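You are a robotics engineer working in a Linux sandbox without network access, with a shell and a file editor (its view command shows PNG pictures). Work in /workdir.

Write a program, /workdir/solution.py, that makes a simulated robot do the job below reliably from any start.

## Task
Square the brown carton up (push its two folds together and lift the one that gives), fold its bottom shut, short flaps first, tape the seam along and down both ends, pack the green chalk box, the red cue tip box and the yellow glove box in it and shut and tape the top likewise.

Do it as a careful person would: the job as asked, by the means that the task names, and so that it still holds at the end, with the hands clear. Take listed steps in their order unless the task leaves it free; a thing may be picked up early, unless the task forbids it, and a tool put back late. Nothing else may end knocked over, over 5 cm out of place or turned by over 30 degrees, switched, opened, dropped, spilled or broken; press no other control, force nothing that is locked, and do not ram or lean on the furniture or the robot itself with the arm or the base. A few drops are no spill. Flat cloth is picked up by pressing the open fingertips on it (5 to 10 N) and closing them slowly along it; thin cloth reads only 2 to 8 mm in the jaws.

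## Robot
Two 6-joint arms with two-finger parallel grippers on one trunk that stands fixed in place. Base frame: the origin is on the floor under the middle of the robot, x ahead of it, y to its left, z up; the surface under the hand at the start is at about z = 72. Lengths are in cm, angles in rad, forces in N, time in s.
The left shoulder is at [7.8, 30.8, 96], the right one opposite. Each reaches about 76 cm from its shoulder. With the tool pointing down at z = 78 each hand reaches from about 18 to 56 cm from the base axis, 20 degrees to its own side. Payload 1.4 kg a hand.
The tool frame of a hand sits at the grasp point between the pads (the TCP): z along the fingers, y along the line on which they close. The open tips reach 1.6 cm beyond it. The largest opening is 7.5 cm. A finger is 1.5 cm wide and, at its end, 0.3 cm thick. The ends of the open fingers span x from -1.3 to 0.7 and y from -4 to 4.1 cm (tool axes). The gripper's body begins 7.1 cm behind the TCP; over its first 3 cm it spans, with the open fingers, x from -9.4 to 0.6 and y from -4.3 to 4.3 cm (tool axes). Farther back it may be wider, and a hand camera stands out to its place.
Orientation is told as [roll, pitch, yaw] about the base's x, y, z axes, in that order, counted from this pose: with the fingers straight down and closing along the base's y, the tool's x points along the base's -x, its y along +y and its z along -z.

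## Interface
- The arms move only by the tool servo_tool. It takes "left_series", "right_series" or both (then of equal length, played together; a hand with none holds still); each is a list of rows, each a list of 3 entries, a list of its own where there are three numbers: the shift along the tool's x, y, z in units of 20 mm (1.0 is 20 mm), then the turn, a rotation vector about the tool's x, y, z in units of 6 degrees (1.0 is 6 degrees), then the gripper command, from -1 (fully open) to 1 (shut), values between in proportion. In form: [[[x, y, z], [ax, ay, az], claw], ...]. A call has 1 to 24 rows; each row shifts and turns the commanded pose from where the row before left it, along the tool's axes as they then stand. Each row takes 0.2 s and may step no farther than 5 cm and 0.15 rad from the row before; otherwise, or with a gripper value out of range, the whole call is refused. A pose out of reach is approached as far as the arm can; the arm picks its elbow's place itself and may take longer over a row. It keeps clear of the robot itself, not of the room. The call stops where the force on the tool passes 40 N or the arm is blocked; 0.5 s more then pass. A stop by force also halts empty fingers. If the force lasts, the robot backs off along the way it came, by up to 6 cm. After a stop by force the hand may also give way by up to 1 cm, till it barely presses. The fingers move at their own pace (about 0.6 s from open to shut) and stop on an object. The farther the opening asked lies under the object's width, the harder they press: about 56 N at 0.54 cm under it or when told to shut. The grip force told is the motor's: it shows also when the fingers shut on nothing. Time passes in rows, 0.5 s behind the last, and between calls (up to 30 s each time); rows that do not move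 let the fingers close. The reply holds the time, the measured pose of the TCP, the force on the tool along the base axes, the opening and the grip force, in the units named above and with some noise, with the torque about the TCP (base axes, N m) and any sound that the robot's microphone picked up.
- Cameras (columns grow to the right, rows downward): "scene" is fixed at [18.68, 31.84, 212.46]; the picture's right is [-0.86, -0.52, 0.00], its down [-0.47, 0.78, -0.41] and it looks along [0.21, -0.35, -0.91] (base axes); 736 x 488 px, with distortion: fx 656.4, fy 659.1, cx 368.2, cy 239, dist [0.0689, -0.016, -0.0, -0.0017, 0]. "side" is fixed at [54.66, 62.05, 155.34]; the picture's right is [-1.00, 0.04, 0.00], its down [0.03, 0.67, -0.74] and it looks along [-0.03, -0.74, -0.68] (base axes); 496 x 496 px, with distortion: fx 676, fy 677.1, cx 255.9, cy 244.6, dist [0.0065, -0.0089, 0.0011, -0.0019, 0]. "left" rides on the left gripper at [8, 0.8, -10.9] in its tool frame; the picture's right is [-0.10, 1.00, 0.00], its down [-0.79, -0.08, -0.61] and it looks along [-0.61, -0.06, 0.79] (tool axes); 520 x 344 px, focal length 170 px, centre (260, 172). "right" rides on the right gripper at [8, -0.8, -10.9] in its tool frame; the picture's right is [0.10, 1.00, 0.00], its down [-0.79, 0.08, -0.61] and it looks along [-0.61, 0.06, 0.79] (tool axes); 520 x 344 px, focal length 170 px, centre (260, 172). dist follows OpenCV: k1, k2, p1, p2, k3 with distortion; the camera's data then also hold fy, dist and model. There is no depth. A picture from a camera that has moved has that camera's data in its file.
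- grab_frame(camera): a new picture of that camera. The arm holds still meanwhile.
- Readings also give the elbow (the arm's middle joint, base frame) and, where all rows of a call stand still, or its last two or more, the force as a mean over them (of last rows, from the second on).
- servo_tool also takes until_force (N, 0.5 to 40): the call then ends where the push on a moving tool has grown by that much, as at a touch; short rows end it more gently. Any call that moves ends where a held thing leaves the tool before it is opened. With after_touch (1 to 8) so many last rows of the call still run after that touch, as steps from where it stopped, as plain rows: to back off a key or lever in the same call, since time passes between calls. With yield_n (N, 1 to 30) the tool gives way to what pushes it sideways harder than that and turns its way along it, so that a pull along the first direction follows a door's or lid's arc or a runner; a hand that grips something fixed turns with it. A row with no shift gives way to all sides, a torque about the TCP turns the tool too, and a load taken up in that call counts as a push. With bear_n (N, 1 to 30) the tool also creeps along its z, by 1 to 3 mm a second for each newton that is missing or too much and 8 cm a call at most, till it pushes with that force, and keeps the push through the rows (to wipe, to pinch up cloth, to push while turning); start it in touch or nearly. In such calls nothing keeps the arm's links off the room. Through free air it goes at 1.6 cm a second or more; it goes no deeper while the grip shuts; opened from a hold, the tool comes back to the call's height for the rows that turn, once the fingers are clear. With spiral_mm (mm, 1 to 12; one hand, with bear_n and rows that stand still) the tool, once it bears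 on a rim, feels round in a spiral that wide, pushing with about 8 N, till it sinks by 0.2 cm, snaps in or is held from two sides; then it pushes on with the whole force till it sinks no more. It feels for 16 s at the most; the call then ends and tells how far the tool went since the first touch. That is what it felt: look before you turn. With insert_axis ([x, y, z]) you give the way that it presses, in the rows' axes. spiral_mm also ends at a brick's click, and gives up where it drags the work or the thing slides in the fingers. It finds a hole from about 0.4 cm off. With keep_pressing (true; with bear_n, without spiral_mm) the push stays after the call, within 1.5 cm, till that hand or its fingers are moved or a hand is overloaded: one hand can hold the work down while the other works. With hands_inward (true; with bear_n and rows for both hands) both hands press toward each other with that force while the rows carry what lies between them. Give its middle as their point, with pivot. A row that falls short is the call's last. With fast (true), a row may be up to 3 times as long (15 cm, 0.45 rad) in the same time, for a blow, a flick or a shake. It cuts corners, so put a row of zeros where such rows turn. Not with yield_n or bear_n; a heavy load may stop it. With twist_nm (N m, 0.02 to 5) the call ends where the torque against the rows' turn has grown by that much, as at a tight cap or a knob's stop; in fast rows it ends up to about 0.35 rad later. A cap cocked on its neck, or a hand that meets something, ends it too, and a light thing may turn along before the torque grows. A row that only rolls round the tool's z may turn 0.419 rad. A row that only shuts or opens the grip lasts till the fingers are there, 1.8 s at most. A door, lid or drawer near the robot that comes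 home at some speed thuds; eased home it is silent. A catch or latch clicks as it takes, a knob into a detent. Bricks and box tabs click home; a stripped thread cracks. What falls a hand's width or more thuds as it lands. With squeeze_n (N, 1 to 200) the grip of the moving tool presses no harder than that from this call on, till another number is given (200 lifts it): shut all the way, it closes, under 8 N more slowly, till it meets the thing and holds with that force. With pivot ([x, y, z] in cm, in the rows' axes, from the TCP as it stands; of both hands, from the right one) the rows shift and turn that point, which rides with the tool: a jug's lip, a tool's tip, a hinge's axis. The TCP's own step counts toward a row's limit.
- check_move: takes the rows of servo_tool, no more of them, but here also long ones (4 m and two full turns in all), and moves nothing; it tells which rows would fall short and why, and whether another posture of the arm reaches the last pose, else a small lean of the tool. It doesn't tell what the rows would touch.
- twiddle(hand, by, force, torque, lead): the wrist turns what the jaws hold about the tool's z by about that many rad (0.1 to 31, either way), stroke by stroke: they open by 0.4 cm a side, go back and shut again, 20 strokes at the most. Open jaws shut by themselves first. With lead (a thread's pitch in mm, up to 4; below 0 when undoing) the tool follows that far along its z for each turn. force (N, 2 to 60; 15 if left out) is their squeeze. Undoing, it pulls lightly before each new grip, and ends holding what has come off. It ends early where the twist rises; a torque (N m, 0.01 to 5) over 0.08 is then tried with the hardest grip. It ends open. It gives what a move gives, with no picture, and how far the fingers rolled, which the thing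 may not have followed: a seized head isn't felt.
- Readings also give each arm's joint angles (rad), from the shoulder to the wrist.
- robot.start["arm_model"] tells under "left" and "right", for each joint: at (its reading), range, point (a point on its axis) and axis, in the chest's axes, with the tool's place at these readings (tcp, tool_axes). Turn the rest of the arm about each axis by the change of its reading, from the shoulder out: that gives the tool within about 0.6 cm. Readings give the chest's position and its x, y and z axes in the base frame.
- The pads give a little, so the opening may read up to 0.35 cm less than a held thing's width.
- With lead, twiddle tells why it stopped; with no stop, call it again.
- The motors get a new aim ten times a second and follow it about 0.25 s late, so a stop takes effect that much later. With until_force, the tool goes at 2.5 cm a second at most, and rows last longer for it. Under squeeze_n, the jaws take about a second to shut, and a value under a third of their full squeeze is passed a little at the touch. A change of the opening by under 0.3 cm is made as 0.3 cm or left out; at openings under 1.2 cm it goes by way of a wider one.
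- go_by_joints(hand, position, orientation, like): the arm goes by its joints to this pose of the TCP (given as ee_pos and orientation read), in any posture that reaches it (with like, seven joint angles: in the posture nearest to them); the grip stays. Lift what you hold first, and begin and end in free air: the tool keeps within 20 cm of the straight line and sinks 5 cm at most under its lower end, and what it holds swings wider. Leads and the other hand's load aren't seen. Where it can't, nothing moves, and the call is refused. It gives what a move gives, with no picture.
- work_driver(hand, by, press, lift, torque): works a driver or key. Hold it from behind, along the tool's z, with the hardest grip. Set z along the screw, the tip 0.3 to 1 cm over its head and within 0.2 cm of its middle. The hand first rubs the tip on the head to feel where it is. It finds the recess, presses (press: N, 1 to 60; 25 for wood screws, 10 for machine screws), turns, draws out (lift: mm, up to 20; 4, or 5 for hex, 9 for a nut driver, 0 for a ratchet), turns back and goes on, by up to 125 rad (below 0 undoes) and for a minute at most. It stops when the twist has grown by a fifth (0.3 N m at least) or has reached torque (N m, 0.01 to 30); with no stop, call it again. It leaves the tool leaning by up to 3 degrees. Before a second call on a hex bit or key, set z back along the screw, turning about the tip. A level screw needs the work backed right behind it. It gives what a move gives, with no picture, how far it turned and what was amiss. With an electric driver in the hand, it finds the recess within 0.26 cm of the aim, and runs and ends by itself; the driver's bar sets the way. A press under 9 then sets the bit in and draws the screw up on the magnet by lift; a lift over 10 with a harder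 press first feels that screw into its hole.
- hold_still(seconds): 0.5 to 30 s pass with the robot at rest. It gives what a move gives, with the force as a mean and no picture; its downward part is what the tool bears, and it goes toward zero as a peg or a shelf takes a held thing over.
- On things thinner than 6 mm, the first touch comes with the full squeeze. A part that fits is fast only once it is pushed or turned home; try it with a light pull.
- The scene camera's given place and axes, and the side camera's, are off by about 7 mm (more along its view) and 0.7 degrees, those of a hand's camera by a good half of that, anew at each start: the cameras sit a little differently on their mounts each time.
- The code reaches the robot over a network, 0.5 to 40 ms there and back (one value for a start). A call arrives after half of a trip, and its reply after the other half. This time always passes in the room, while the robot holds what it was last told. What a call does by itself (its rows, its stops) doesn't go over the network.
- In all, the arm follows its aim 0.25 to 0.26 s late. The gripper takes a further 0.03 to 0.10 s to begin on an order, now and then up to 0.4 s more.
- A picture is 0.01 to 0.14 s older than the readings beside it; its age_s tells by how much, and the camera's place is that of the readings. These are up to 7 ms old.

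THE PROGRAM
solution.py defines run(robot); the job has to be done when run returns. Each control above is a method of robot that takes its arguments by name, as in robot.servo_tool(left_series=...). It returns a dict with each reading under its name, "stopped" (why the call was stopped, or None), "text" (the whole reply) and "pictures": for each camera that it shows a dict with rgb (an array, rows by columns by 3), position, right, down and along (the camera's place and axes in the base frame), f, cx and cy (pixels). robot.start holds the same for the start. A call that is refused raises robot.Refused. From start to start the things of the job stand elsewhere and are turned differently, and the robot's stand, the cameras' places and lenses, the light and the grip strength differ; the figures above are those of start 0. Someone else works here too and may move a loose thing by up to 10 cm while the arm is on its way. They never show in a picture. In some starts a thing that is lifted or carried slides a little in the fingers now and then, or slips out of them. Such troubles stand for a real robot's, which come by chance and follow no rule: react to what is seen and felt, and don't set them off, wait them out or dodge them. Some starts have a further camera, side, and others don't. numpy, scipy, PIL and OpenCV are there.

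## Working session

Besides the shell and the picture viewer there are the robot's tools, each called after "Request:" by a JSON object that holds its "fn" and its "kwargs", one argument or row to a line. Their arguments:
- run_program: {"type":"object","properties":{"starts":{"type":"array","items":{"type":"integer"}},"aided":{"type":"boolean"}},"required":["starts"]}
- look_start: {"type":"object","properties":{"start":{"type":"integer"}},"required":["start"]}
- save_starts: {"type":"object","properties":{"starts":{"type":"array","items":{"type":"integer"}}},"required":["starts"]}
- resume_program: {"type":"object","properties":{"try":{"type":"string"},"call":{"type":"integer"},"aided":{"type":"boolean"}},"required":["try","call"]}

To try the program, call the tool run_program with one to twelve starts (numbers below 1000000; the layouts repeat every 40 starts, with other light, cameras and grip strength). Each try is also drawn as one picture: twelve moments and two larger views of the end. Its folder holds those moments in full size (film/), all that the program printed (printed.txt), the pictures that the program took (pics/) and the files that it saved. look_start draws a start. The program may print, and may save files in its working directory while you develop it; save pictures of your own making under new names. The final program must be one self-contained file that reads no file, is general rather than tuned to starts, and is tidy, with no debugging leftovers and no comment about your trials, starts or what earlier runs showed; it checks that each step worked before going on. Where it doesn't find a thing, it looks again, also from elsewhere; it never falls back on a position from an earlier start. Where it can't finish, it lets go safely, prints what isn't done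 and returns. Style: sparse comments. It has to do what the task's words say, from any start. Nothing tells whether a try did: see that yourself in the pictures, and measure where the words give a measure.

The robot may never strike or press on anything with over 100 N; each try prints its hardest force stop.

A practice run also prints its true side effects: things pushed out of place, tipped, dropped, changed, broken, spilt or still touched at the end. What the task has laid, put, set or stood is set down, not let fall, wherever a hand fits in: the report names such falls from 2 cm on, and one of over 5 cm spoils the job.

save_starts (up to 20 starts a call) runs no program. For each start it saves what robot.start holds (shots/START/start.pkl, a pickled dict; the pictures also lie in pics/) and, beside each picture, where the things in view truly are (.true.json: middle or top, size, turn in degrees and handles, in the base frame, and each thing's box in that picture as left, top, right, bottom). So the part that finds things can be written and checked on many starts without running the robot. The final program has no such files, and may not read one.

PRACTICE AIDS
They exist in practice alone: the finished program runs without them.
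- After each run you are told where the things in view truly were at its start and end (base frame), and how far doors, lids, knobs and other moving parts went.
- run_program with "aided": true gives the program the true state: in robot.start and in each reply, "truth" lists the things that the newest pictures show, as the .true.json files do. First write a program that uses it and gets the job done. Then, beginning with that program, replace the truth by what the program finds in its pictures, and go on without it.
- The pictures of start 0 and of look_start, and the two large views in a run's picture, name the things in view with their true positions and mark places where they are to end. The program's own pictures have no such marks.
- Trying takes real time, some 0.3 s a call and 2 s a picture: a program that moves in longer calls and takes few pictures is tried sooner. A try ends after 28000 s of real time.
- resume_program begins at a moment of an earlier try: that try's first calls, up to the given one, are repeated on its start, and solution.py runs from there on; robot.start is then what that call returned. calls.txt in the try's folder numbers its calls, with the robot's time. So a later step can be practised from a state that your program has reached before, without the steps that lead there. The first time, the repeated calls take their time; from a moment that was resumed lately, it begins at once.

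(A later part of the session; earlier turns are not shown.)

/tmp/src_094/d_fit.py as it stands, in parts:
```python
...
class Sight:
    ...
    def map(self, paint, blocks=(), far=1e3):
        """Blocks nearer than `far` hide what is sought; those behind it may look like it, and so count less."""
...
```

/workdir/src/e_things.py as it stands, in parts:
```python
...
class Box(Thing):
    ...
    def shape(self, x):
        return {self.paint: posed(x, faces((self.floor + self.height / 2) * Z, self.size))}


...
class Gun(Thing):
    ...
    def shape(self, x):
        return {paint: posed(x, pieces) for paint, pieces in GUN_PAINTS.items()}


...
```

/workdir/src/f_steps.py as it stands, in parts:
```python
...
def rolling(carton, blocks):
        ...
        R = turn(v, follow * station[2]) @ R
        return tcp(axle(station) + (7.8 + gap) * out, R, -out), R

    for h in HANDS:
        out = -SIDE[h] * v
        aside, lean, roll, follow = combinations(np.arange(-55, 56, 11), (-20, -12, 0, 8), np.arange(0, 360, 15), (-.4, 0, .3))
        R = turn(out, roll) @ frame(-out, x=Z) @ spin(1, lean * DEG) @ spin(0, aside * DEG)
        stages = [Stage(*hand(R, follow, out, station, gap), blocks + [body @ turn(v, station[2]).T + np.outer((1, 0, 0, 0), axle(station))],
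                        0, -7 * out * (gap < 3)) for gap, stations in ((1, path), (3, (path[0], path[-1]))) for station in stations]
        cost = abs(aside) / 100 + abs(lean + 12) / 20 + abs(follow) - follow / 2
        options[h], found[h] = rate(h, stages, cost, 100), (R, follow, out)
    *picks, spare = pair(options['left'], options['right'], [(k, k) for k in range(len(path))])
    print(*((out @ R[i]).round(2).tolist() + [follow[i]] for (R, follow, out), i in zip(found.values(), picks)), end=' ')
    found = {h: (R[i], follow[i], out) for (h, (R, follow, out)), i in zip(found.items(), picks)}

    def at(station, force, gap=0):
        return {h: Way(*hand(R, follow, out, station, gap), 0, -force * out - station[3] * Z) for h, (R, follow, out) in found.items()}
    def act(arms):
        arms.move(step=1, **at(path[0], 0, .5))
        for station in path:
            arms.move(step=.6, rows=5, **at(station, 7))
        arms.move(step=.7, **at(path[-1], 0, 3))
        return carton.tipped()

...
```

```bash
cd /workdir; sed -i '/print(\*((out @ R\[i\]).round(2)/d' src/f_steps.py; sed -i 's/arms.move(step=.6, rows=5, \*\*at(station, 7))/arms.move(step=.6, rows=5, **at(station, 9))/; s/0, -7 \* out \* (gap < 3))/0, -9 * out * (gap < 3))/' src/f_steps.py; grep -n "at(station, 9)\|-9 \* out" src/f_steps.py | cut -c1-80; echo "spy_on(['rolling'],cams=('scene',))" > /tmp/x.py; dev/mk.sh 6 094 dev/spy.py /tmp/x.py; ls runs/094_start46/ck*; cat dev/tail.py | head -150
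```

```text
554:                        0, -9 * out * (gap < 3)) for gap, stations in ((1, p
566:            arms.move(step=.6, rows=5, **at(station, 9))
runs/094_start46/ck0000.pkl
runs/094_start46/ck0054.pkl
runs/094_start46/ck0083.pkl
runs/094_start46/ck0097.pkl
runs/094_start46/ck0118.pkl
runs/094_start46/ck0135.pkl
runs/094_start46/ck0153.pkl
runs/094_start46/ck0194.pkl
runs/094_start46/ck0217.pkl
runs/094_start46/ck0240.pkl
runs/094_start46/ck0246.pkl
runs/094_start46/ck0304.pkl
runs/094_start46/ck0326.pkl
runs/094_start46/ck0331.pkl
runs/094_start46/ck0359.pkl
runs/094_start46/ck0385.pkl
runs/094_start46/ck0412.pkl
runs/094_start46/ck0438.pkl
runs/094_start46/ck0464.pkl
runs/094_start46/ck0484.pkl
runs/094_start46/ck0489.pkl
runs/094_start46/ck0502.pkl
runs/094_start46/ck0522.pkl


# ================================================================ dev tail: trace, truth comparison, checkpoints
import pickle,time,os,glob,traceback
np.set_printoptions(precision=1,suppress=True,linewidth=200)
GL=globals()
def fm(x): return '['+' '.join('%.1f'%v for v in np.ravel(x))+']'
class Logged:
    def __init__(s,r):
        s.r=r; s.start=r.start; s.Refused=r.Refused; s.n=0; s.t=r.start.get('t',0); s.f=open('log.pkl','wb'); s.tr=open('trace.txt','w'); s.T={}; s.see(r.start); s.shots=[]
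    def say(s,*a): print('%4d %5.0f'%(s.n,s.t),*a,file=s.tr,flush=True)
    def see(s,r):
        t=r.get('truth') or []
        for o in (t['things'] if isinstance(t,dict) else t): s.T[o['name']]=dict(o,call=s.n)
    def dump(s,*a): pickle.dump(a,s.f); s.f.flush()
    def __getattr__(s,name):
        def call(**k):
            r=getattr(s.r,name)(**k); s.n+=1; s.see(r); s.t=r.get('t',s.t)
            s.dump(s.n,name,k,{a:b for a,b in r.items() if a not in('pictures','truth','text')})
            odd=[(key,v) for key,v in r.items() if 'out of reach' in key or key in('stopped','heard') and v]
            if odd: s.say('     !',str(odd)[:260])
            return r
        return call
def true_x(thing,T):
    if isinstance(thing,Box):
        o=[v for k,v in T.items() if k.startswith(thing.paint) and k.endswith('box') and k.split()[1] in('chalk','cue','glove')][0]
        return vec(*o['centre'][:2],thing.x[2]+wrap(o['yaw']-thing.x[2],180)),'z%.1f tilt%d'%(o['centre'][2]-72,o['tilt']),o['call']
    if isinstance(thing,Gun):
        g=T['red tape gun']; return vec(*(vec(*g['centre'])+spin(2,g['yaw']*DEG)@[3.75,.85,0])[:2],g['yaw']),'z%.1f tilt%d'%(g['centre'][2]-72,g['tilt']),g['call']
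    f,b=T['brown carton'],T['brown carton back wall']; now=180-b['now']
    if isinstance(thing,Lying): return vec(*f['centre'][:2],f['yaw'],now),'tilt%d'%f['tilt'],min(f['call'],b['call'])
    if isinstance(thing,Toppled):
        m=(vec(*f['centre'])+b['centre'])/2; w=vec(*f['centre'])-b['centre']; yaw=thing.x[2]+wrap(bearing(w)+90-thing.x[2],180)
        return vec(*m[:2],yaw),'z%.1f tilt%d'%(m[2]-72,f['tilt']),min(f['call'],b['call'])
    m=(vec(*f['centre'])+b['centre'])/2; phi=thing.x[2]+wrap(f['yaw']-thing.x[2],180); w=vec(*f['centre'])-b['centre']; w*=np.sign(w@heading(phi-90)); a=[np.nan]*4
    for k,o in T.items():
        if k.endswith(('top' if thing.upright else 'bottom')+' flap'):
            d=vec(*o['pivot'])-m
            a[(0 if d@heading(phi)>0 else 1) if k.split()[2] in('left','right') else (2 if d@heading(phi-90)>0 else 3)]=o['now']
    return vec(*m[:2],phi,wrap(bearing(w)-phi+90),*a),'z%.1f tilt%d'%(m[2]-72,f['tilt']),min(f['call'],b['call'])
def versus(L,thing):
    try: x,more,call=true_x(thing,L.T); return 'err %s %s%s'%(fm(thing.x-x),more,' (old %d)'%call if call<L.n-3 else '')
    except Exception as e: return ''
class Saver(pickle.Pickler):
    def persistent_id(s,o):
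        if isinstance(o,type) and GL.get(o.__name__) is o and o.__module__==Job.__module__: return o.__name__
        if isinstance(o,Logged): return 'robot'
class Loader(pickle.Unpickler):
    def persistent_load(s,k): return s.robot if k=='robot' else GL[k]
def instrument(L,job):
    def wrapm(cls,name,f): old=getattr(cls,name); setattr(cls,name,lambda *a,**k:f(old,*a,**k))
    def shoot(old,e,cam):
        v=old(e,cam); v.n=L.n; L.dump(L.n,'view',dict(v.__dict__,rgb=cv2.imencode('.png',v.rgb)[1]),None); return v
    wrapm(Eyes,'shoot',shoot)
    def play(old,a,*x,**k):
        try: return old(a,*x,**k)
        finally: L.dump(L.n,'state',{h:(a.aim[h],a.sent[h],a.drag[h],a.wrench[h],a.angles(h),a.load[h].weight) for h in x[0]},None)
    wrapm(Arms,'play',play)
    fits=[]; oldfit=GL['fit']
    def newfit(*a,**k): r=oldfit(*a,**k); fits.append(r); return r
    GL['fit']=newfit
    def glance(old,b,thing,*a,**k):
        fits.clear(); before=thing.x.copy(); t=time.process_time(); r=old(b,thing,*a,**k)
        L.say('  see',thing.name,'None' if r is None else 'off%.1f'%r,fm(thing.x),versus(L,thing),*('f%.2f/%.1f'%(f.fill,f.seen) for f in (fits if len(fits)<3 else [fits[0],fits[-1]])),'cpu%.1f'%(time.process_time()-t))
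        L.dump(L.n,'glance',dict(cls=type(thing).__name__,d=dict(thing.__dict__),before=before,args=a,blocks=b.blocks(thing),white=b.white,T=L.T,OFFSET=dict(OFFSET),SHIFT=dict(SHIFT)),r); return r
    wrapm(Bench,'glance',glance)
    def find(old,b,thing,*a):
        fits.clear(); r=old(b,thing,*a); L.say('  find',thing.name,fm(thing.x),versus(L,thing),'f%.2f/%.1f'%fits[-1][1:3] if fits else ''); return r
    wrapm(Bench,'find',find)
    def identify(old,b,*s):
        of=GL['fit']; seen=[]
        def f2(si,shape,x,sp,*a,**k):
            r=of(si,shape,x,sp,*a,**k)
            if sp[0]==3: L.say('  hyp',type(shape.__self__).__name__,fm(r.x),'f%.2f/%.1f s%.0f'%r[1:])
            return r
        GL['fit']=f2
        try: return old(b,*s)
        finally: GL['fit']=of
    wrapm(Bench,'identify',identify)
    def perform(old,j,thing,planner):
        def p():
            t=time.process_time(); plan=planner(); name=plan.act.__qualname__.split('.')[0]; L.say(' plan',name,*plan.ready,'room%.1f cpu%.1f'%(plan.room,time.process_time()-t))
            def act(arms): L.say(' ACT',name); r=plan.act(arms); L.say(' done',name); return r
            act.__qualname__=name; return plan._replace(act=act)
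        return old(j,thing,p)
    wrapm(Job,'perform',perform)
    def until(old,j,done,act,*a,**k):
        def act2():
            L.mark()
            try: return act()
            except Trouble as e: L.say(' TROUBLE',e,'@',' < '.join('%s:%d'%(f.name,f.lineno) for f in traceback.extract_tb(e.__traceback__)[::-1] if f.name not in('<lambda>','act2'))[:150]); raise
        return old(j,done,act2,*a,**k)
    wrapm(Job,'until',until)
    def mark():
        with open('ck%04d.pkl'%L.n,'wb') as f: Saver(f).dump(dict(job=job,step=L.step,n=L.n,t=L.t,T=L.T,OFFSET=dict(OFFSET),SHIFT=dict(SHIFT)))
    L.mark=mark
def run(robot):
    L=Logged(robot); L.step=0
    if robot.start.get('t',0)>1:
        def same(f):
            u=Loader(open(f,'rb')); u.robot=L; d=u.load(); return d if abs(d['t']-robot.start['t'])<.3 else None
        d=next(filter(None,map(same,sorted(glob.glob('/workdir/runs/%s_start%s/ck*.pkl'%(RESUME,os.getcwd().split('start')[-1]))))))
        job=d['job']; L.step=d['step']; L.n=d['n']; L.T={**d['T'],**L.T}; OFFSET.update(d['OFFSET']); SHIFT.update(d['SHIFT'])
    else: job=Job(L)
    instrument(L,job); steps=job.steps(); GL['L']=L
    for i,(name,step) in list(enumerate(steps))[L.step:UPTO]:
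        L.step=i; L.say('STEP',i,name); L.mark()
        try: step()
        except Trouble as e:
            L.say('STOPPED',e); print('STOPPED',name,':',str(e)[:150],'t%.0f'%L.t); job.arms.let_go(); return
        except Exception:
            L.say('CRASH',traceback.format_exc()); print('CRASH',name,traceback.format_exc()[-300:]); return
        if i==0: L.say('  corner',fm(job.bench.corner),fm([bearing(job.bench.inward[0])]),'offsets',*(fm(OFFSET[h]/DEG) for h in HANDS),'fixed',len(job.bench.fixed))
    L.step+=1; L.mark(); L.say('END'); print('END t%.0f'%L.t)
```

Request:
{"fn": "resume_program", "kwargs": {
  "try": "094_start46",
  "call": 304,
  "aided": true
}}

```text
start 46: the program ran to its end; ended at 706 s after 55 calls; force stops 0; side effects: none; picture: runs/100_start46/film.png
truly, at the start (base frame, cm): brown carton middle [38.7, -17.7, 72.2], turned -162.0 degrees; green chalk box middle [47.8, 13.8, 73.4], turned 133.0 degrees; brown carton inside top [37.3, -13.5, 79.8], turned -162.0 degrees; red cue tip box middle [56.5, 6.7, 73.5], turned -156.0 degrees; yellow glove box middle [60.5, -6.3, 73.7], turned -53.0 degrees; brown carton left wall middle [42.0, -16.6, 72.8], turned to 2.0 degrees (shut 90.0, open 0.0); brown carton back wall middle [24.4, -22.3, 73.1], turned to 178.0 degrees (shut 90.0, open 0.0); brown carton front top flap middle [41.4, -26.1, 72.2], turned to 0.0 degrees (shut 90.0, open 0.0); brown carton left top flap middle [44.7, -24.7, 72.8], turned to 0.0 degrees (shut 90.0, open 0.0); brown carton back top flap middle [27.2, -30.8, 73.1], turned to 0.0 degrees (shut 90.0, open 0.0); brown carton front bottom flap middle [35.9, -9.2, 72.2], turned to 0.0 degrees (shut 90.0, open 0.0); brown carton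 left bottom flap middle [39.4, -8.5, 72.8], turned to 0.0 degrees (shut 90.0, open 0.0); brown carton back bottom flap middle [21.7, -13.9, 73.1], turned to 0.0 degrees (shut 90.0, open 0.0); red tape gun middle [15.9, -45.0, 74.9], turned -41.0 degrees; carton leaflet middle [62.0, -42.8, 85.3], turned -130.0 degrees
truly, at the end (base frame, cm): brown carton middle [35.7, 6.0, 77.2], turned -23.0 degrees; green chalk box middle [47.9, 14.0, 73.4], turned 132.0 degrees; brown carton inside top [32.7, -1.1, 72.8], turned -23.0 degrees; red cue tip box middle [56.5, 6.7, 73.5], turned -156.0 degrees; yellow glove box middle [66.6, -1.4, 73.7], turned -53.0 degrees; brown carton back top flap middle [30.2, -8.3, 86.1], turned to 1.4 degrees (shut 90.0, open 0.0); brown carton front top flap middle [35.7, 5.9, 86.1], turned to 1.0 degrees (shut 90.0, open 0.0); brown carton left top flap middle [22.8, 3.2, 85.7], turned to 1.1 degrees (shut 90.0, open 0.0); brown carton back wall middle [30.2, -8.4, 77.2], turned to 92.6 degrees (shut 90.0, open 0.0); brown carton right top flap middle [43.2, -5.6, 85.7], turned to 0.0 degrees (shut 90.0, open 0.0); brown carton left wall middle [22.7, 3.2, 77.2], turned to 87.4 degrees (shut 90.0, open 0.0); brown carton left bottom flap middle [26.3, 1.9, 72.6], turned to 90.1 degrees (shut 90.0, open 0.0); brown carton front bottom flap middle [34.2, 2.5, 72.2], turned to 90.3 degrees (shut 90.0, open 0.0); brown carton right wall middle [43.2, -5.7, 77.2], turned to 87.4 degrees (shut 90.0, open 0.0); brown carton back bottom flap middle [31.7, -4.9, 72.2], turned to 90.2 degrees (shut 90.0, open 0.0); brown carton right bottom flap middle [39.7, -4.3, 72.6], turned to 90.0 degrees (shut 90.0, open 0.0)
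truly, parts that move: brown carton left wall turns from 90 (shut) to 0 (open) degrees: 2 at the start, 2 to 87.4 on the way, 87.4 at the end; brown carton back wall turns from 90 (shut) to 0 (open) degrees: 178 at the start, 92.6 to 178 on the way, 92.6 at the end; brown carton front top flap turns from 90 (shut) to 0 (open) degrees: 0 at the start, 0 to 1.9 on the way, 1 at the end; brown carton left top flap turns from 90 (shut) to 0 (open) degrees: 0 at the start, 0 to 1.1 on the way, 1.1 at the end; brown carton back top flap turns from 90 (shut) to 0 (open) degrees: 0 at the start, 0 to 1.4 on the way, 1.4 at the end; brown carton front bottom flap turns from 90 (shut) to 0 (open) degrees: 0 at the start, 0 to 90.4 on the way, 90.3 at the end; brown carton left bottom flap turns from 90 (shut) to 0 (open) degrees: 0 at the start, 0 to 92.8 on the way, 90.1 at the end; brown carton back bottom flap turns from 90 (shut) to 0 (open) degrees: 0 at the start, 0 to 90.3 on the way, 90.2 at the end
END t706
```

```bash
cd /workdir; cut -c1-210 runs/100_start46/trace.txt
```

```text
 304   631 STEP 5 turning it over
 304   631  plan rolling left right room3.0 cpu1.6
 310   644   see carton off0.4 [42.8 -8.6 145.4 -2.3 92.0 92.0 90.0 90.0] err [-0.2 0.1 0.4 -0.5 0.7 -0.8 -0.4 -0.3] z12.6 tilt90 f0.93/2.5 cpu0.5
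 310   644  ACT rolling
 312   646   spy [-0.2 -0.0 -0.4] [-1 91 92 90 90] z12.6 tilt90  l[5.6 -8.5 11.4] lag[0.3 0.2 -0.2] F[-7 -6 -2] w0.0 r[6.0 8.6 11.0] lag[-0.0 0.0 0.1] F[-2  2  2] w0.0
 314   648   spy [-0.2 0.1 0.6] [-2 91 92 90 90] z12.6 tilt90  l[5.7 -7.7 11.4] lag[0.4 0.4 -0.2] F[-2 -8 -3] w0.0 r[6.0 8.2 10.9] lag[-0.0 0.1 0.0] F[ 1 12  3] w0.0
 316   650   spy [1.2 -0.5 2.6] [-2 91 92 90 90] z15.5 tilt91  l[7.6 -8.1 16.5] lag[0.2 0.0 -0.5] F[ -6 -10  -3] w0.0 r[7.5 7.8 16.4] lag[-0.4 -0.2 0.0] F[-4  6 -5] w0.0
 318   653   spy [11.4 -0.1 1.6] [ 2 92 90 90 90] z13.9 tilt91  l[10.3 -8.0 21.7] lag[0.4 0.2 -0.6] F[ -6 -10  -1] w0.0 r[10.0 7.9 21.9] lag[-0.4 -0.1 0.2] F[-5  6 -3] w0.0
 320   655   spy [10.9 0.1 6.6] [-1 92 90 90 90] z12.7 tilt89  l[10.5 -8.0 21.7] lag[0.7 0.2 -0.6] F[ -7 -11  -1] w0.0 r[10.0 7.9 21.9] lag[-0.5 -0.1 0.2] F[-4  5 -3] w0.0
 322   657   spy [14.8 -0.3 -80.4] [-89  91  90  90 -99] z11.3 tilt93  l[5.8 -5.0 19.6] lag[1.4 3.1 0.5] F[8 3 0] w0.0 r[4.3 7.2 18.9] lag[-0.7 -0.8 0.5] F[ 6 -1  1] w0.0
 324   659   spy [14.8 -0.3 -80.4] [-89  91  90  90 -99] z11.3 tilt93  l[5.9 -4.8 17.8] lag[1.5 3.2 0.6] F[ 0 -2  3] w0.0 r[4.2 7.2 17.1] lag[-0.7 -0.9 0.7] F[ 0 -1  3] w0.0
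 326   661   spy [14.8 -0.3 -80.4] [-89  91  90  90 -99] z11.3 tilt93  l[4.5 -11.0 17.5] lag[0.3 0.1 0.4] F[7 7 0] w0.0 r[4.6 10.8 16.3] lag[-0.5 -0.2 -0.1] F[-2 -2 -3] w0.0
 326   661  done rolling
 331   667   see carton off12.9 [27.1 2.2 153.9] err [-3.7 2.2 -1.6] z11.3 tilt93 f0.97/2.6 f0.98/2.6 cpu1.2
 331   667   hyp Toppled [27.1 2.3 154.3] f0.98/2.6 s1508
 331   667   hyp Standing [28.3 0.9 147.8 11.6 92.0 92.0 90.0 90.0] f0.80/2.7 s1392
 331   667  plan rolling left right room2.7 cpu1.8
 336   678   see carton off0.2 [27.2 2.2 154.8] err [-3.6 2.2 -0.6] z11.3 tilt93 f0.95/1.5 cpu0.5
 336   678  ACT rolling
 338   680   spy [-4.2 0.4 0.6] [] z11.3 tilt93  l[-4.9 -8.4 16.0] lag[0.4 0.1 -0.1] F[-5 -5 -2] w0.0 r[-4.9 8.9 15.6] lag[0.0 0.2 -0.1] F[3 5 1] w0.0
 340   681   spy [-4.3 -0.1 1.8] [] z11.3 tilt93  l[-5.0 -7.8 16.2] lag[0.3 0.2 0.1] F[ -4 -12  -2] w0.0 r[-5.3 8.0 16.0] lag[-0.3 -0.2 0.4] F[ 4 16  2] w0.0
 342   683   spy [-4.3 -0.1 1.8] [] z11.3 tilt93  l[-5.0 -8.0 15.8] lag[0.4 0.0 -0.3] F[ -2 -11  -1] w0.0 r[-5.4 8.0 16.0] lag[-0.4 -0.2 0.3] F[ 2 14  3] w0.0
 344   686   spy [-9.7 0.1 2.9] [] z12.2 tilt93  l[-12.1 -7.7 15.5] lag[0.7 0.2 -0.7] F[ 7 -6  2] w0.0 r[-12.8 8.2 15.6] lag[-0.4 -0.2 -0.1] F[6 8 0] w0.0
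 346   688   spy [-13.7 0.4 3.4] [] z11.5 tilt93  l[-16.9 -7.4 14.0] lag[0.8 0.4 -0.4] F[ 9 -5  1] w0.0 r[-17.9 8.3 13.8] lag[-0.5 -0.1 -0.3] F[7 7 1] w0.0
 348   690   spy [-15.7 0.6 3.4] [] z9.8 tilt90  l[-20.3 -7.3 11.9] lag[0.4 0.4 -0.1] F[ 9 -6  2] w0.0 r[-20.5 8.5 11.3] lag[-0.2 -0.0 -0.4] F[7 8 1] w0.0
 350   694   spy [-7.1 0.6 5.7] [] z7.7 tilt86  l[-11.6 -7.6 8.3] lag[0.6 0.3 -0.7] F[-6 -9 -5] w0.0 r[-12.4 8.2 8.7] lag[-0.6 -0.2 0.1] F[-7  6  0] w0.0
 352   696   spy [-6.8 0.4 5.1] [] z5.2 tilt90  l[-11.5 -7.6 4.4] lag[0.3 0.3 -0.0] F[ 0 -8  4] w0.0 r[-12.1 8.2 4.2] lag[-0.7 -0.1 0.2] F[-2 11  6] w0.0
 354   698   spy [-6.7 0.6 4.3] [] z5.2 tilt90  l[-11.6 -10.8 4.4] lag[0.2 0.1 0.0] F[5 4 4] w0.0 r[-11.5 11.2 3.8] lag[-0.1 -0.1 -0.1] F[-1 -3 -6] w0.0
 354   698  done rolling
 359   706   see carton off0.6 [32.8 -0.8 156.3 3.4 0.0 0.0 0.0 -0.0] err [-0.1 0.4 -0.7 1.3 -1.1 0.0 -1.0 -1.4] z5.2 tilt90 f0.96/3.0 cpu0.4
 359   706   hyp Standing [32.8 -0.8 156.3 3.4 0.0 0.0 0.0 -0.0] f0.96/3.0 s1574
 359   706   hyp Toppled [31.4 -0.1 155.9] f0.74/2.8 s1154
 359   706 END
```

Request:
{"fn": "resume_program", "kwargs": {
  "try": "094_start47",
  "call": 360,
  "aided": true
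}}

```text
start 47: the program ran to its end; ended at 833 s after 97 calls; force stops 1, the hardest at 90 N; side effects: parcel on the floor; picture: runs/101_start47/film.png
truly, at the start (base frame, cm): brown carton middle [39.1, -14.1, 72.2], turned -128.0 degrees; green chalk box middle [48.7, 9.6, 73.4], turned -119.0 degrees; brown carton inside top [35.6, -11.4, 79.8], turned -128.0 degrees; red cue tip box middle [57.5, -3.0, 73.5], turned -124.0 degrees; yellow glove box middle [69.7, -10.5, 73.7], turned 77.0 degrees; brown carton back wall middle [29.8, -25.9, 73.1], turned to 178.0 degrees (shut 90.0, open 0.0); brown carton back top flap middle [36.8, -31.4, 73.1], turned to 0.0 degrees (shut 90.0, open 0.0); brown carton back bottom flap middle [22.9, -20.4, 73.1], turned to 0.0 degrees (shut 90.0, open 0.0); brown carton left bottom flap middle [34.6, -6.1, 72.8], turned to 0.0 degrees (shut 90.0, open 0.0); brown carton front bottom flap middle [32.1, -8.6, 72.2], turned to 0.0 degrees (shut 90.0, open 0.0); brown carton left wall middle [41.3, -11.4, 72.8], turned to 2.0 degrees (shut 90.0, open 0.0); brown carton front top flap middle [46.1, -19.6, 72.2], turned to 0.0 degrees (shut 90.0, open 0.0); brown carton left top flap middle [48.0, -16.6, 72.8], turned to 0.0 degrees (shut 90.0, open 0.0); red tape gun middle [22.8, -48.4, 74.9], turned -53.0 degrees
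truly, at the end (base frame, cm): brown carton middle [31.1, 23.6, 11.0], turned 57.0 degrees; green chalk box middle [49.1, 11.2, 73.4], turned -115.0 degrees; brown carton inside top [30.8, 14.9, 12.7], turned 57.0 degrees; red cue tip box middle [63.0, -24.1, 73.5], turned -125.0 degrees; yellow glove box middle [69.7, -10.5, 73.7], turned 77.0 degrees
truly, parts that move: brown carton back wall turns from 90 (shut) to 0 (open) degrees: 178 at the start, 45.3 to 178 on the way, 92.6 at the end; brown carton back top flap turns from 90 (shut) to 0 (open) degrees: 0 at the start, -1.8 to 3.5 on the way, -0.9 at the end; brown carton back bottom flap turns from 90 (shut) to 0 (open) degrees: 0 at the start, -2.5 to 90.4 on the way, 90.3 at the end; brown carton left bottom flap turns from 90 (shut) to 0 (open) degrees: 0 at the start, 0 to 155.5 on the way, 90.8 at the end; brown carton front bottom flap turns from 90 (shut) to 0 (open) degrees: 0 at the start, -1.6 to 90.4 on the way, 90.3 at the end; brown carton left wall turns from 90 (shut) to 0 (open) degrees: 2 at the start, 2 to 134.7 on the way, 87.4 at the end; brown carton front top flap turns from 90 (shut) to 0 (open) degrees: 0 at the start, -0.1 to 3.7 on the way, -0.1 at the end; brown carton left top flap turns from 90 (shut) to 0 (open) degrees: 0 at the start, 0 to 0.1 on the way, 0.1 at the end
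Trouble: the carton is not to be seen
STOPPED turning it over : the carton is not to be seen t827
```

```bash
cd /workdir; cut -c1-210 runs/101_start47/trace.txt | head -50; ls runs/101_start47/spy* runs/100_start46/spy* | tr '\n' ' '
```

```text
 360   712 STEP 5 turning it over
 360   712  plan rolling left right room3.0 cpu1.6
 366   725   see carton off0.4 [44.0 -9.0 146.2 -3.6 92.0 92.0 90.0 90.0] err [-0.3 0.2 0.2 -0.8 0.4 -1.3 -0.4 -0.3] z12.6 tilt90 f0.92/2.6 cpu0.5
 366   725  ACT rolling
 368   726   spy [-0.4 0.0 -0.2] [-2 91 93 90 90] z12.6 tilt90  l[5.5 -8.4 11.5] lag[0.3 0.3 -0.1] F[-7 -5 -3] w0.0 r[5.9 8.7 11.2] lag[0.1 0.2 0.2] F[1 4 4] w0.0
 370   728   spy [-0.3 0.3 -0.2] [-2 91 93 90 90] z12.7 tilt90  l[5.5 -7.6 11.5] lag[0.2 0.6 -0.1] F[ -4 -10  -3] w0.0 r[5.7 8.1 11.2] lag[-0.1 0.1 0.2] F[ 3 14  3] w0.0
 372   731   spy [1.6 -0.1 1.8] [-2 91 93 90 90] z15.6 tilt89  l[7.6 -7.9 16.5] lag[0.4 0.3 -0.5] F[ -7 -12  -3] w0.0 r[7.5 7.8 16.9] lag[-0.3 -0.1 0.3] F[-7  7 -4] w0.0
 374   734   spy [12.0 0.0 -1.2] [ 3 92 90 90 90] z12.2 tilt91  l[10.0 -7.9 21.9] lag[0.3 0.4 -0.5] F[ -7 -10  -1] w0.0 r[10.2 7.9 22.1] lag[-0.1 0.0 0.3] F[-1  9 -6] w0.0
 376   735   spy [12.0 0.1 -1.2] [ 3 92 90 90 90] z12.3 tilt91  l[10.2 -7.8 21.9] lag[0.5 0.5 -0.4] F[ -8 -11  -1] w0.0 r[10.2 8.0 22.0] lag[-0.0 0.1 0.2] F[-1  8 -6] w0.0
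 378   738   spy [8.1 -0.1 -2.2] [ 2 92 90 90 90] z11.1 tilt91  l[4.2 -7.8 19.4] lag[-0.0 0.4 0.3] F[ 9 -3  0] w0.0 r[4.6 7.9 19.0] lag[-0.1 -0.0 0.4] F[6 9 1] w0.0
 380   740   spy [8.5 0.4 -0.2] [ 0 91 90 90 90] z9.5 tilt88  l[4.4 -7.5 16.8] lag[0.2 0.7 -0.3] F[ 0 -9  2] w0.0 r[4.8 8.1 16.8] lag[-0.0 0.2 0.3] F[0 7 4] w0.0
 382   742   spy [11.2 0.6 -4.2] [ 2 91 90 90 90] z5.2 tilt90  l[4.3 -10.9 17.2] lag[0.1 0.2 0.1] F[8 7 1] w0.0 r[4.9 11.1 16.5] lag[0.0 0.1 0.1] F[-3 -4 -3] w0.0
 382   742  done rolling
 387   748   see carton off6.5 [32.6 -1.4 144.1] err [-1.8 2.0 -0.1] z5.2 tilt90 f0.60/2.5 f0.59/2.5 cpu1.3
 387   748   hyp Toppled [32.6 -1.4 144.2] f0.59/2.6 s996
 387   748   hyp Standing [34.3 -2.8 140.9 2.7 92.0 92.0 90.0 90.0] f0.78/2.8 s1461
 392   755   see carton off0.2 [34.3 -2.8 141.2 2.5 92.0 92.0 90.1 90.0] err [-0.1 0.5 -0.8 0.3 0.5 1.7 -0.2 -0.3] z5.2 tilt90 f0.80/3.0 cpu0.4
 392   755  plan rolling left right room2.4 cpu1.6
 398   768   see carton off0.3 [34.3 -3.0 142.1 2.0 92.0 92.1 90.1 90.0] err [-0.1 0.4 0.1 -0.3 0.5 1.8 -0.2 -0.3] z5.2 tilt90 f0.79/1.7 cpu0.5
 398   768  ACT rolling
 400   770   spy [-0.4 0.2 -0.1] [ 2 91 90 90 90] z5.2 tilt90  l[5.5 -8.5 11.4] lag[0.2 0.2 -0.1] F[-4 -5 -4] w0.0 r[6.7 8.7 11.8] lag[0.0 0.2 0.1] F[1 5 1] w0.0
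 402   771   spy [-0.4 0.1 -0.1] [ 2 91 90 90 90] z5.2 tilt90  l[5.4 -7.8 11.6] lag[0.2 0.4 0.1] F[ -3 -13  -3] w0.0 r[6.2 7.7 12.4] lag[-0.4 -0.3 0.6] F[ 2 15  4] w0.0
 404   774   spy [1.4 1.0 9.9] [ 2 91 90 90 90] z5.2 tilt90  l[8.4 -6.0 18.1] lag[1.1 2.2 1.0] F[-5 -5 -2] w0.0 r[7.2 4.9 20.6] lag[-1.4 -3.0 3.2] F[-1  1 -4] w0.0
 406   777   spy [1.4 1.0 9.9] [ 2 91 90 90 90] z5.2 tilt90  l[10.9 -5.8 23.5] lag[1.0 2.3 1.1] F[ 0  2 -3] w0.0 r[9.7 4.8 26.1] lag[-1.4 -3.0 3.4] F[-2  0 -4] w0.0
 408   778   spy [1.4 1.0 9.9] [ 2 91 90 90 90] z5.2 tilt90  l[10.9 -5.8 23.7] lag[1.1 2.3 1.2] F[ 0 -1 -3] w0.0 r[9.7 4.8 26.1] lag[-1.4 -3.0 3.4] F[-2 -1 -4] w0.0
 410   781   spy [1.4 1.0 9.9] [ 2 91 90 90 90] z5.2 tilt90  l[5.4 -5.3 20.0] lag[1.1 2.7 0.9] F[6 3 1] w0.0 r[4.4 5.1 22.1] lag[-1.2 -2.8 2.8] F[ 5  2 -2] w0.0
 412   783   spy [1.4 1.0 9.9] [ 2 91 90 90 90] z5.2 tilt90  l[5.4 -5.2 18.2] lag[1.0 2.9 1.1] F[ 0 -2  3] w0.0 r[4.1 4.8 20.4] lag[-1.5 -3.1 3.0] F[0 0 3] w0.0
 414   785   spy [1.9 -2.0 -2.1] [ 2 90 90 90 90] z5.7 tilt87  l[4.1 -10.5 18.2] lag[-0.1 0.6 1.0] F[5 7 2] w0.0 r[5.7 11.2 17.3] lag[0.0 0.1 0.1] F[-2 -4 -1] w0.0
 414   785  done rolling
 415   788      ! [('heard', 'thud')]
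 419   791   see carton None [28.3 1.7 142.1] err [-2.0 -7.1 -33.9] z-27.5 tilt77 (old 414) f-1.00/0.0 f-1.00/0.0 cpu1.2
 419   791   hyp Toppled [2.8 -0.3 106.2] f-1.00/0.0 s-25
 419   791   hyp Standing [72.6 -29.9 135.7 42.9 92.0 92.1 90.2 89.9] f-0.23/1.6 s-369
 425   804   see carton None [2.8 -0.3 106.2] err [-27.6 -9.0 -69.8] z-27.5 tilt77 (old 414) f0.00/0.0 f0.00/0.0 cpu1.3
 430   807   see carton None [2.8 -0.3 106.2] err [-27.5 -9.0 -70.0] z-27.5 tilt77 (old 414) f0.00/0.0 f0.00/0.0 cpu1.3
 435   810   see carton None [2.8 -0.3 106.2] err [-27.5 -9.0 -70.0] z-27.5 tilt77 (old 414) f0.00/0.0 f0.00/0.0 cpu1.3
 435   810  TROUBLE the carton is not to be seen @ look:1931 < identify:1947 < identify:2511 < tip:2071
 444   820   see carton None [2.8 -0.3 106.2] err [-27.4 -9.0 -70.3] z-27.5 tilt77 (old 414) f0.00/0.0 f0.00/0.0 cpu1.3
 449   824   see carton None [2.8 -0.3 106.2] err [-27.4 -9.0 -70.3] z-27.5 tilt77 (old 414) f-1.00/0.0 f0.00/0.0 cpu1.3
 454   827   see carton None [2.8 -0.3 106.2] err [-27.4 -9.0 -70.3] z-27.5 tilt77 (old 414) f-1.00/0.0 f0.00/0.0 cpu1.3
 454   827 STOPPED the carton is not to be seen
runs/100_start46/spy0312_scene.jpg runs/100_start46/spy0314_scene.jpg runs/100_start46/spy0316_scene.jpg runs/100_start46/spy0318_scene.jpg runs/100_start46/spy0320_scene.jpg runs/100_start46/spy0322_scene.jpg runs/100_start46/spy0324_scene.jpg runs/100_start46/spy0326_scene.jpg runs/100_start46/spy0338_scene.jpg runs/100_start46/spy0340_scene.jpg runs/100_start46/spy0342_scene.jpg runs/100_start46/spy0344_scene.jpg runs/100_start46/spy0346_scene.jpg runs/100_start46/spy0348_scene.jpg runs/100_start46/spy0350_scene.jpg runs/100_start46/spy0352_scene.jpg runs/100_start46/spy0354_scene.jpg runs/101_start47/spy0368_scene.jpg runs/101_start47/spy0370_scene.jpg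 runs/101_start47/spy0372_scene.jpg runs/101_start47/spy0374_scene.jpg runs/101_start47/spy0376_scene.jpg runs/101_start47/spy0378_scene.jpg runs/101_start47/spy0380_scene.jpg runs/101_start47/spy0382_scene.jpg runs/101_start47/spy0400_scene.jpg runs/101_start47/spy0402_scene.jpg runs/101_start47/spy0404_scene.jpg runs/101_start47/spy0406_scene.jpg runs/101_start47/spy0408_scene.jpg runs/101_start47/spy0410_scene.jpg runs/101_start47/spy0412_scene.jpg runs/101_start47/spy0414_scene.jpg 
```

```bash
cd /workdir; cat > dev/spysheet.py <<'E'
import sys,glob,cv2,numpy as np
d=sys.argv[1]; x0,y0,x1,y1=map(int,sys.argv[2:6]); fs=sorted(glob.glob('runs/%s/spy*'%d))
if len(sys.argv)>6: fs=[f for f in fs if int(sys.argv[6])<=int(f.split('spy')[-1][:4])<=int(sys.argv[7])]
ims=[]
for f in fs:
    im=cv2.imread(f)[y0:y1,x0:x1]; im=cv2.resize(im,(380,int(380*im.shape[0]/im.shape[1])),interpolation=cv2.INTER_CUBIC); cv2.putText(im,f.split('spy')[-1][:4],(4,16),0,.6,(0,0,255),2); ims.append(im)
while len(ims)%4: ims.append(0*ims[0])
cv2.imwrite('v/a.jpg',np.vstack([np.hstack(ims[i:i+4]) for i in range(0,len(ims),4)]))
E
python3 dev/spysheet.py 101_start47 230 120 480 330
```

```text
(no output)
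```

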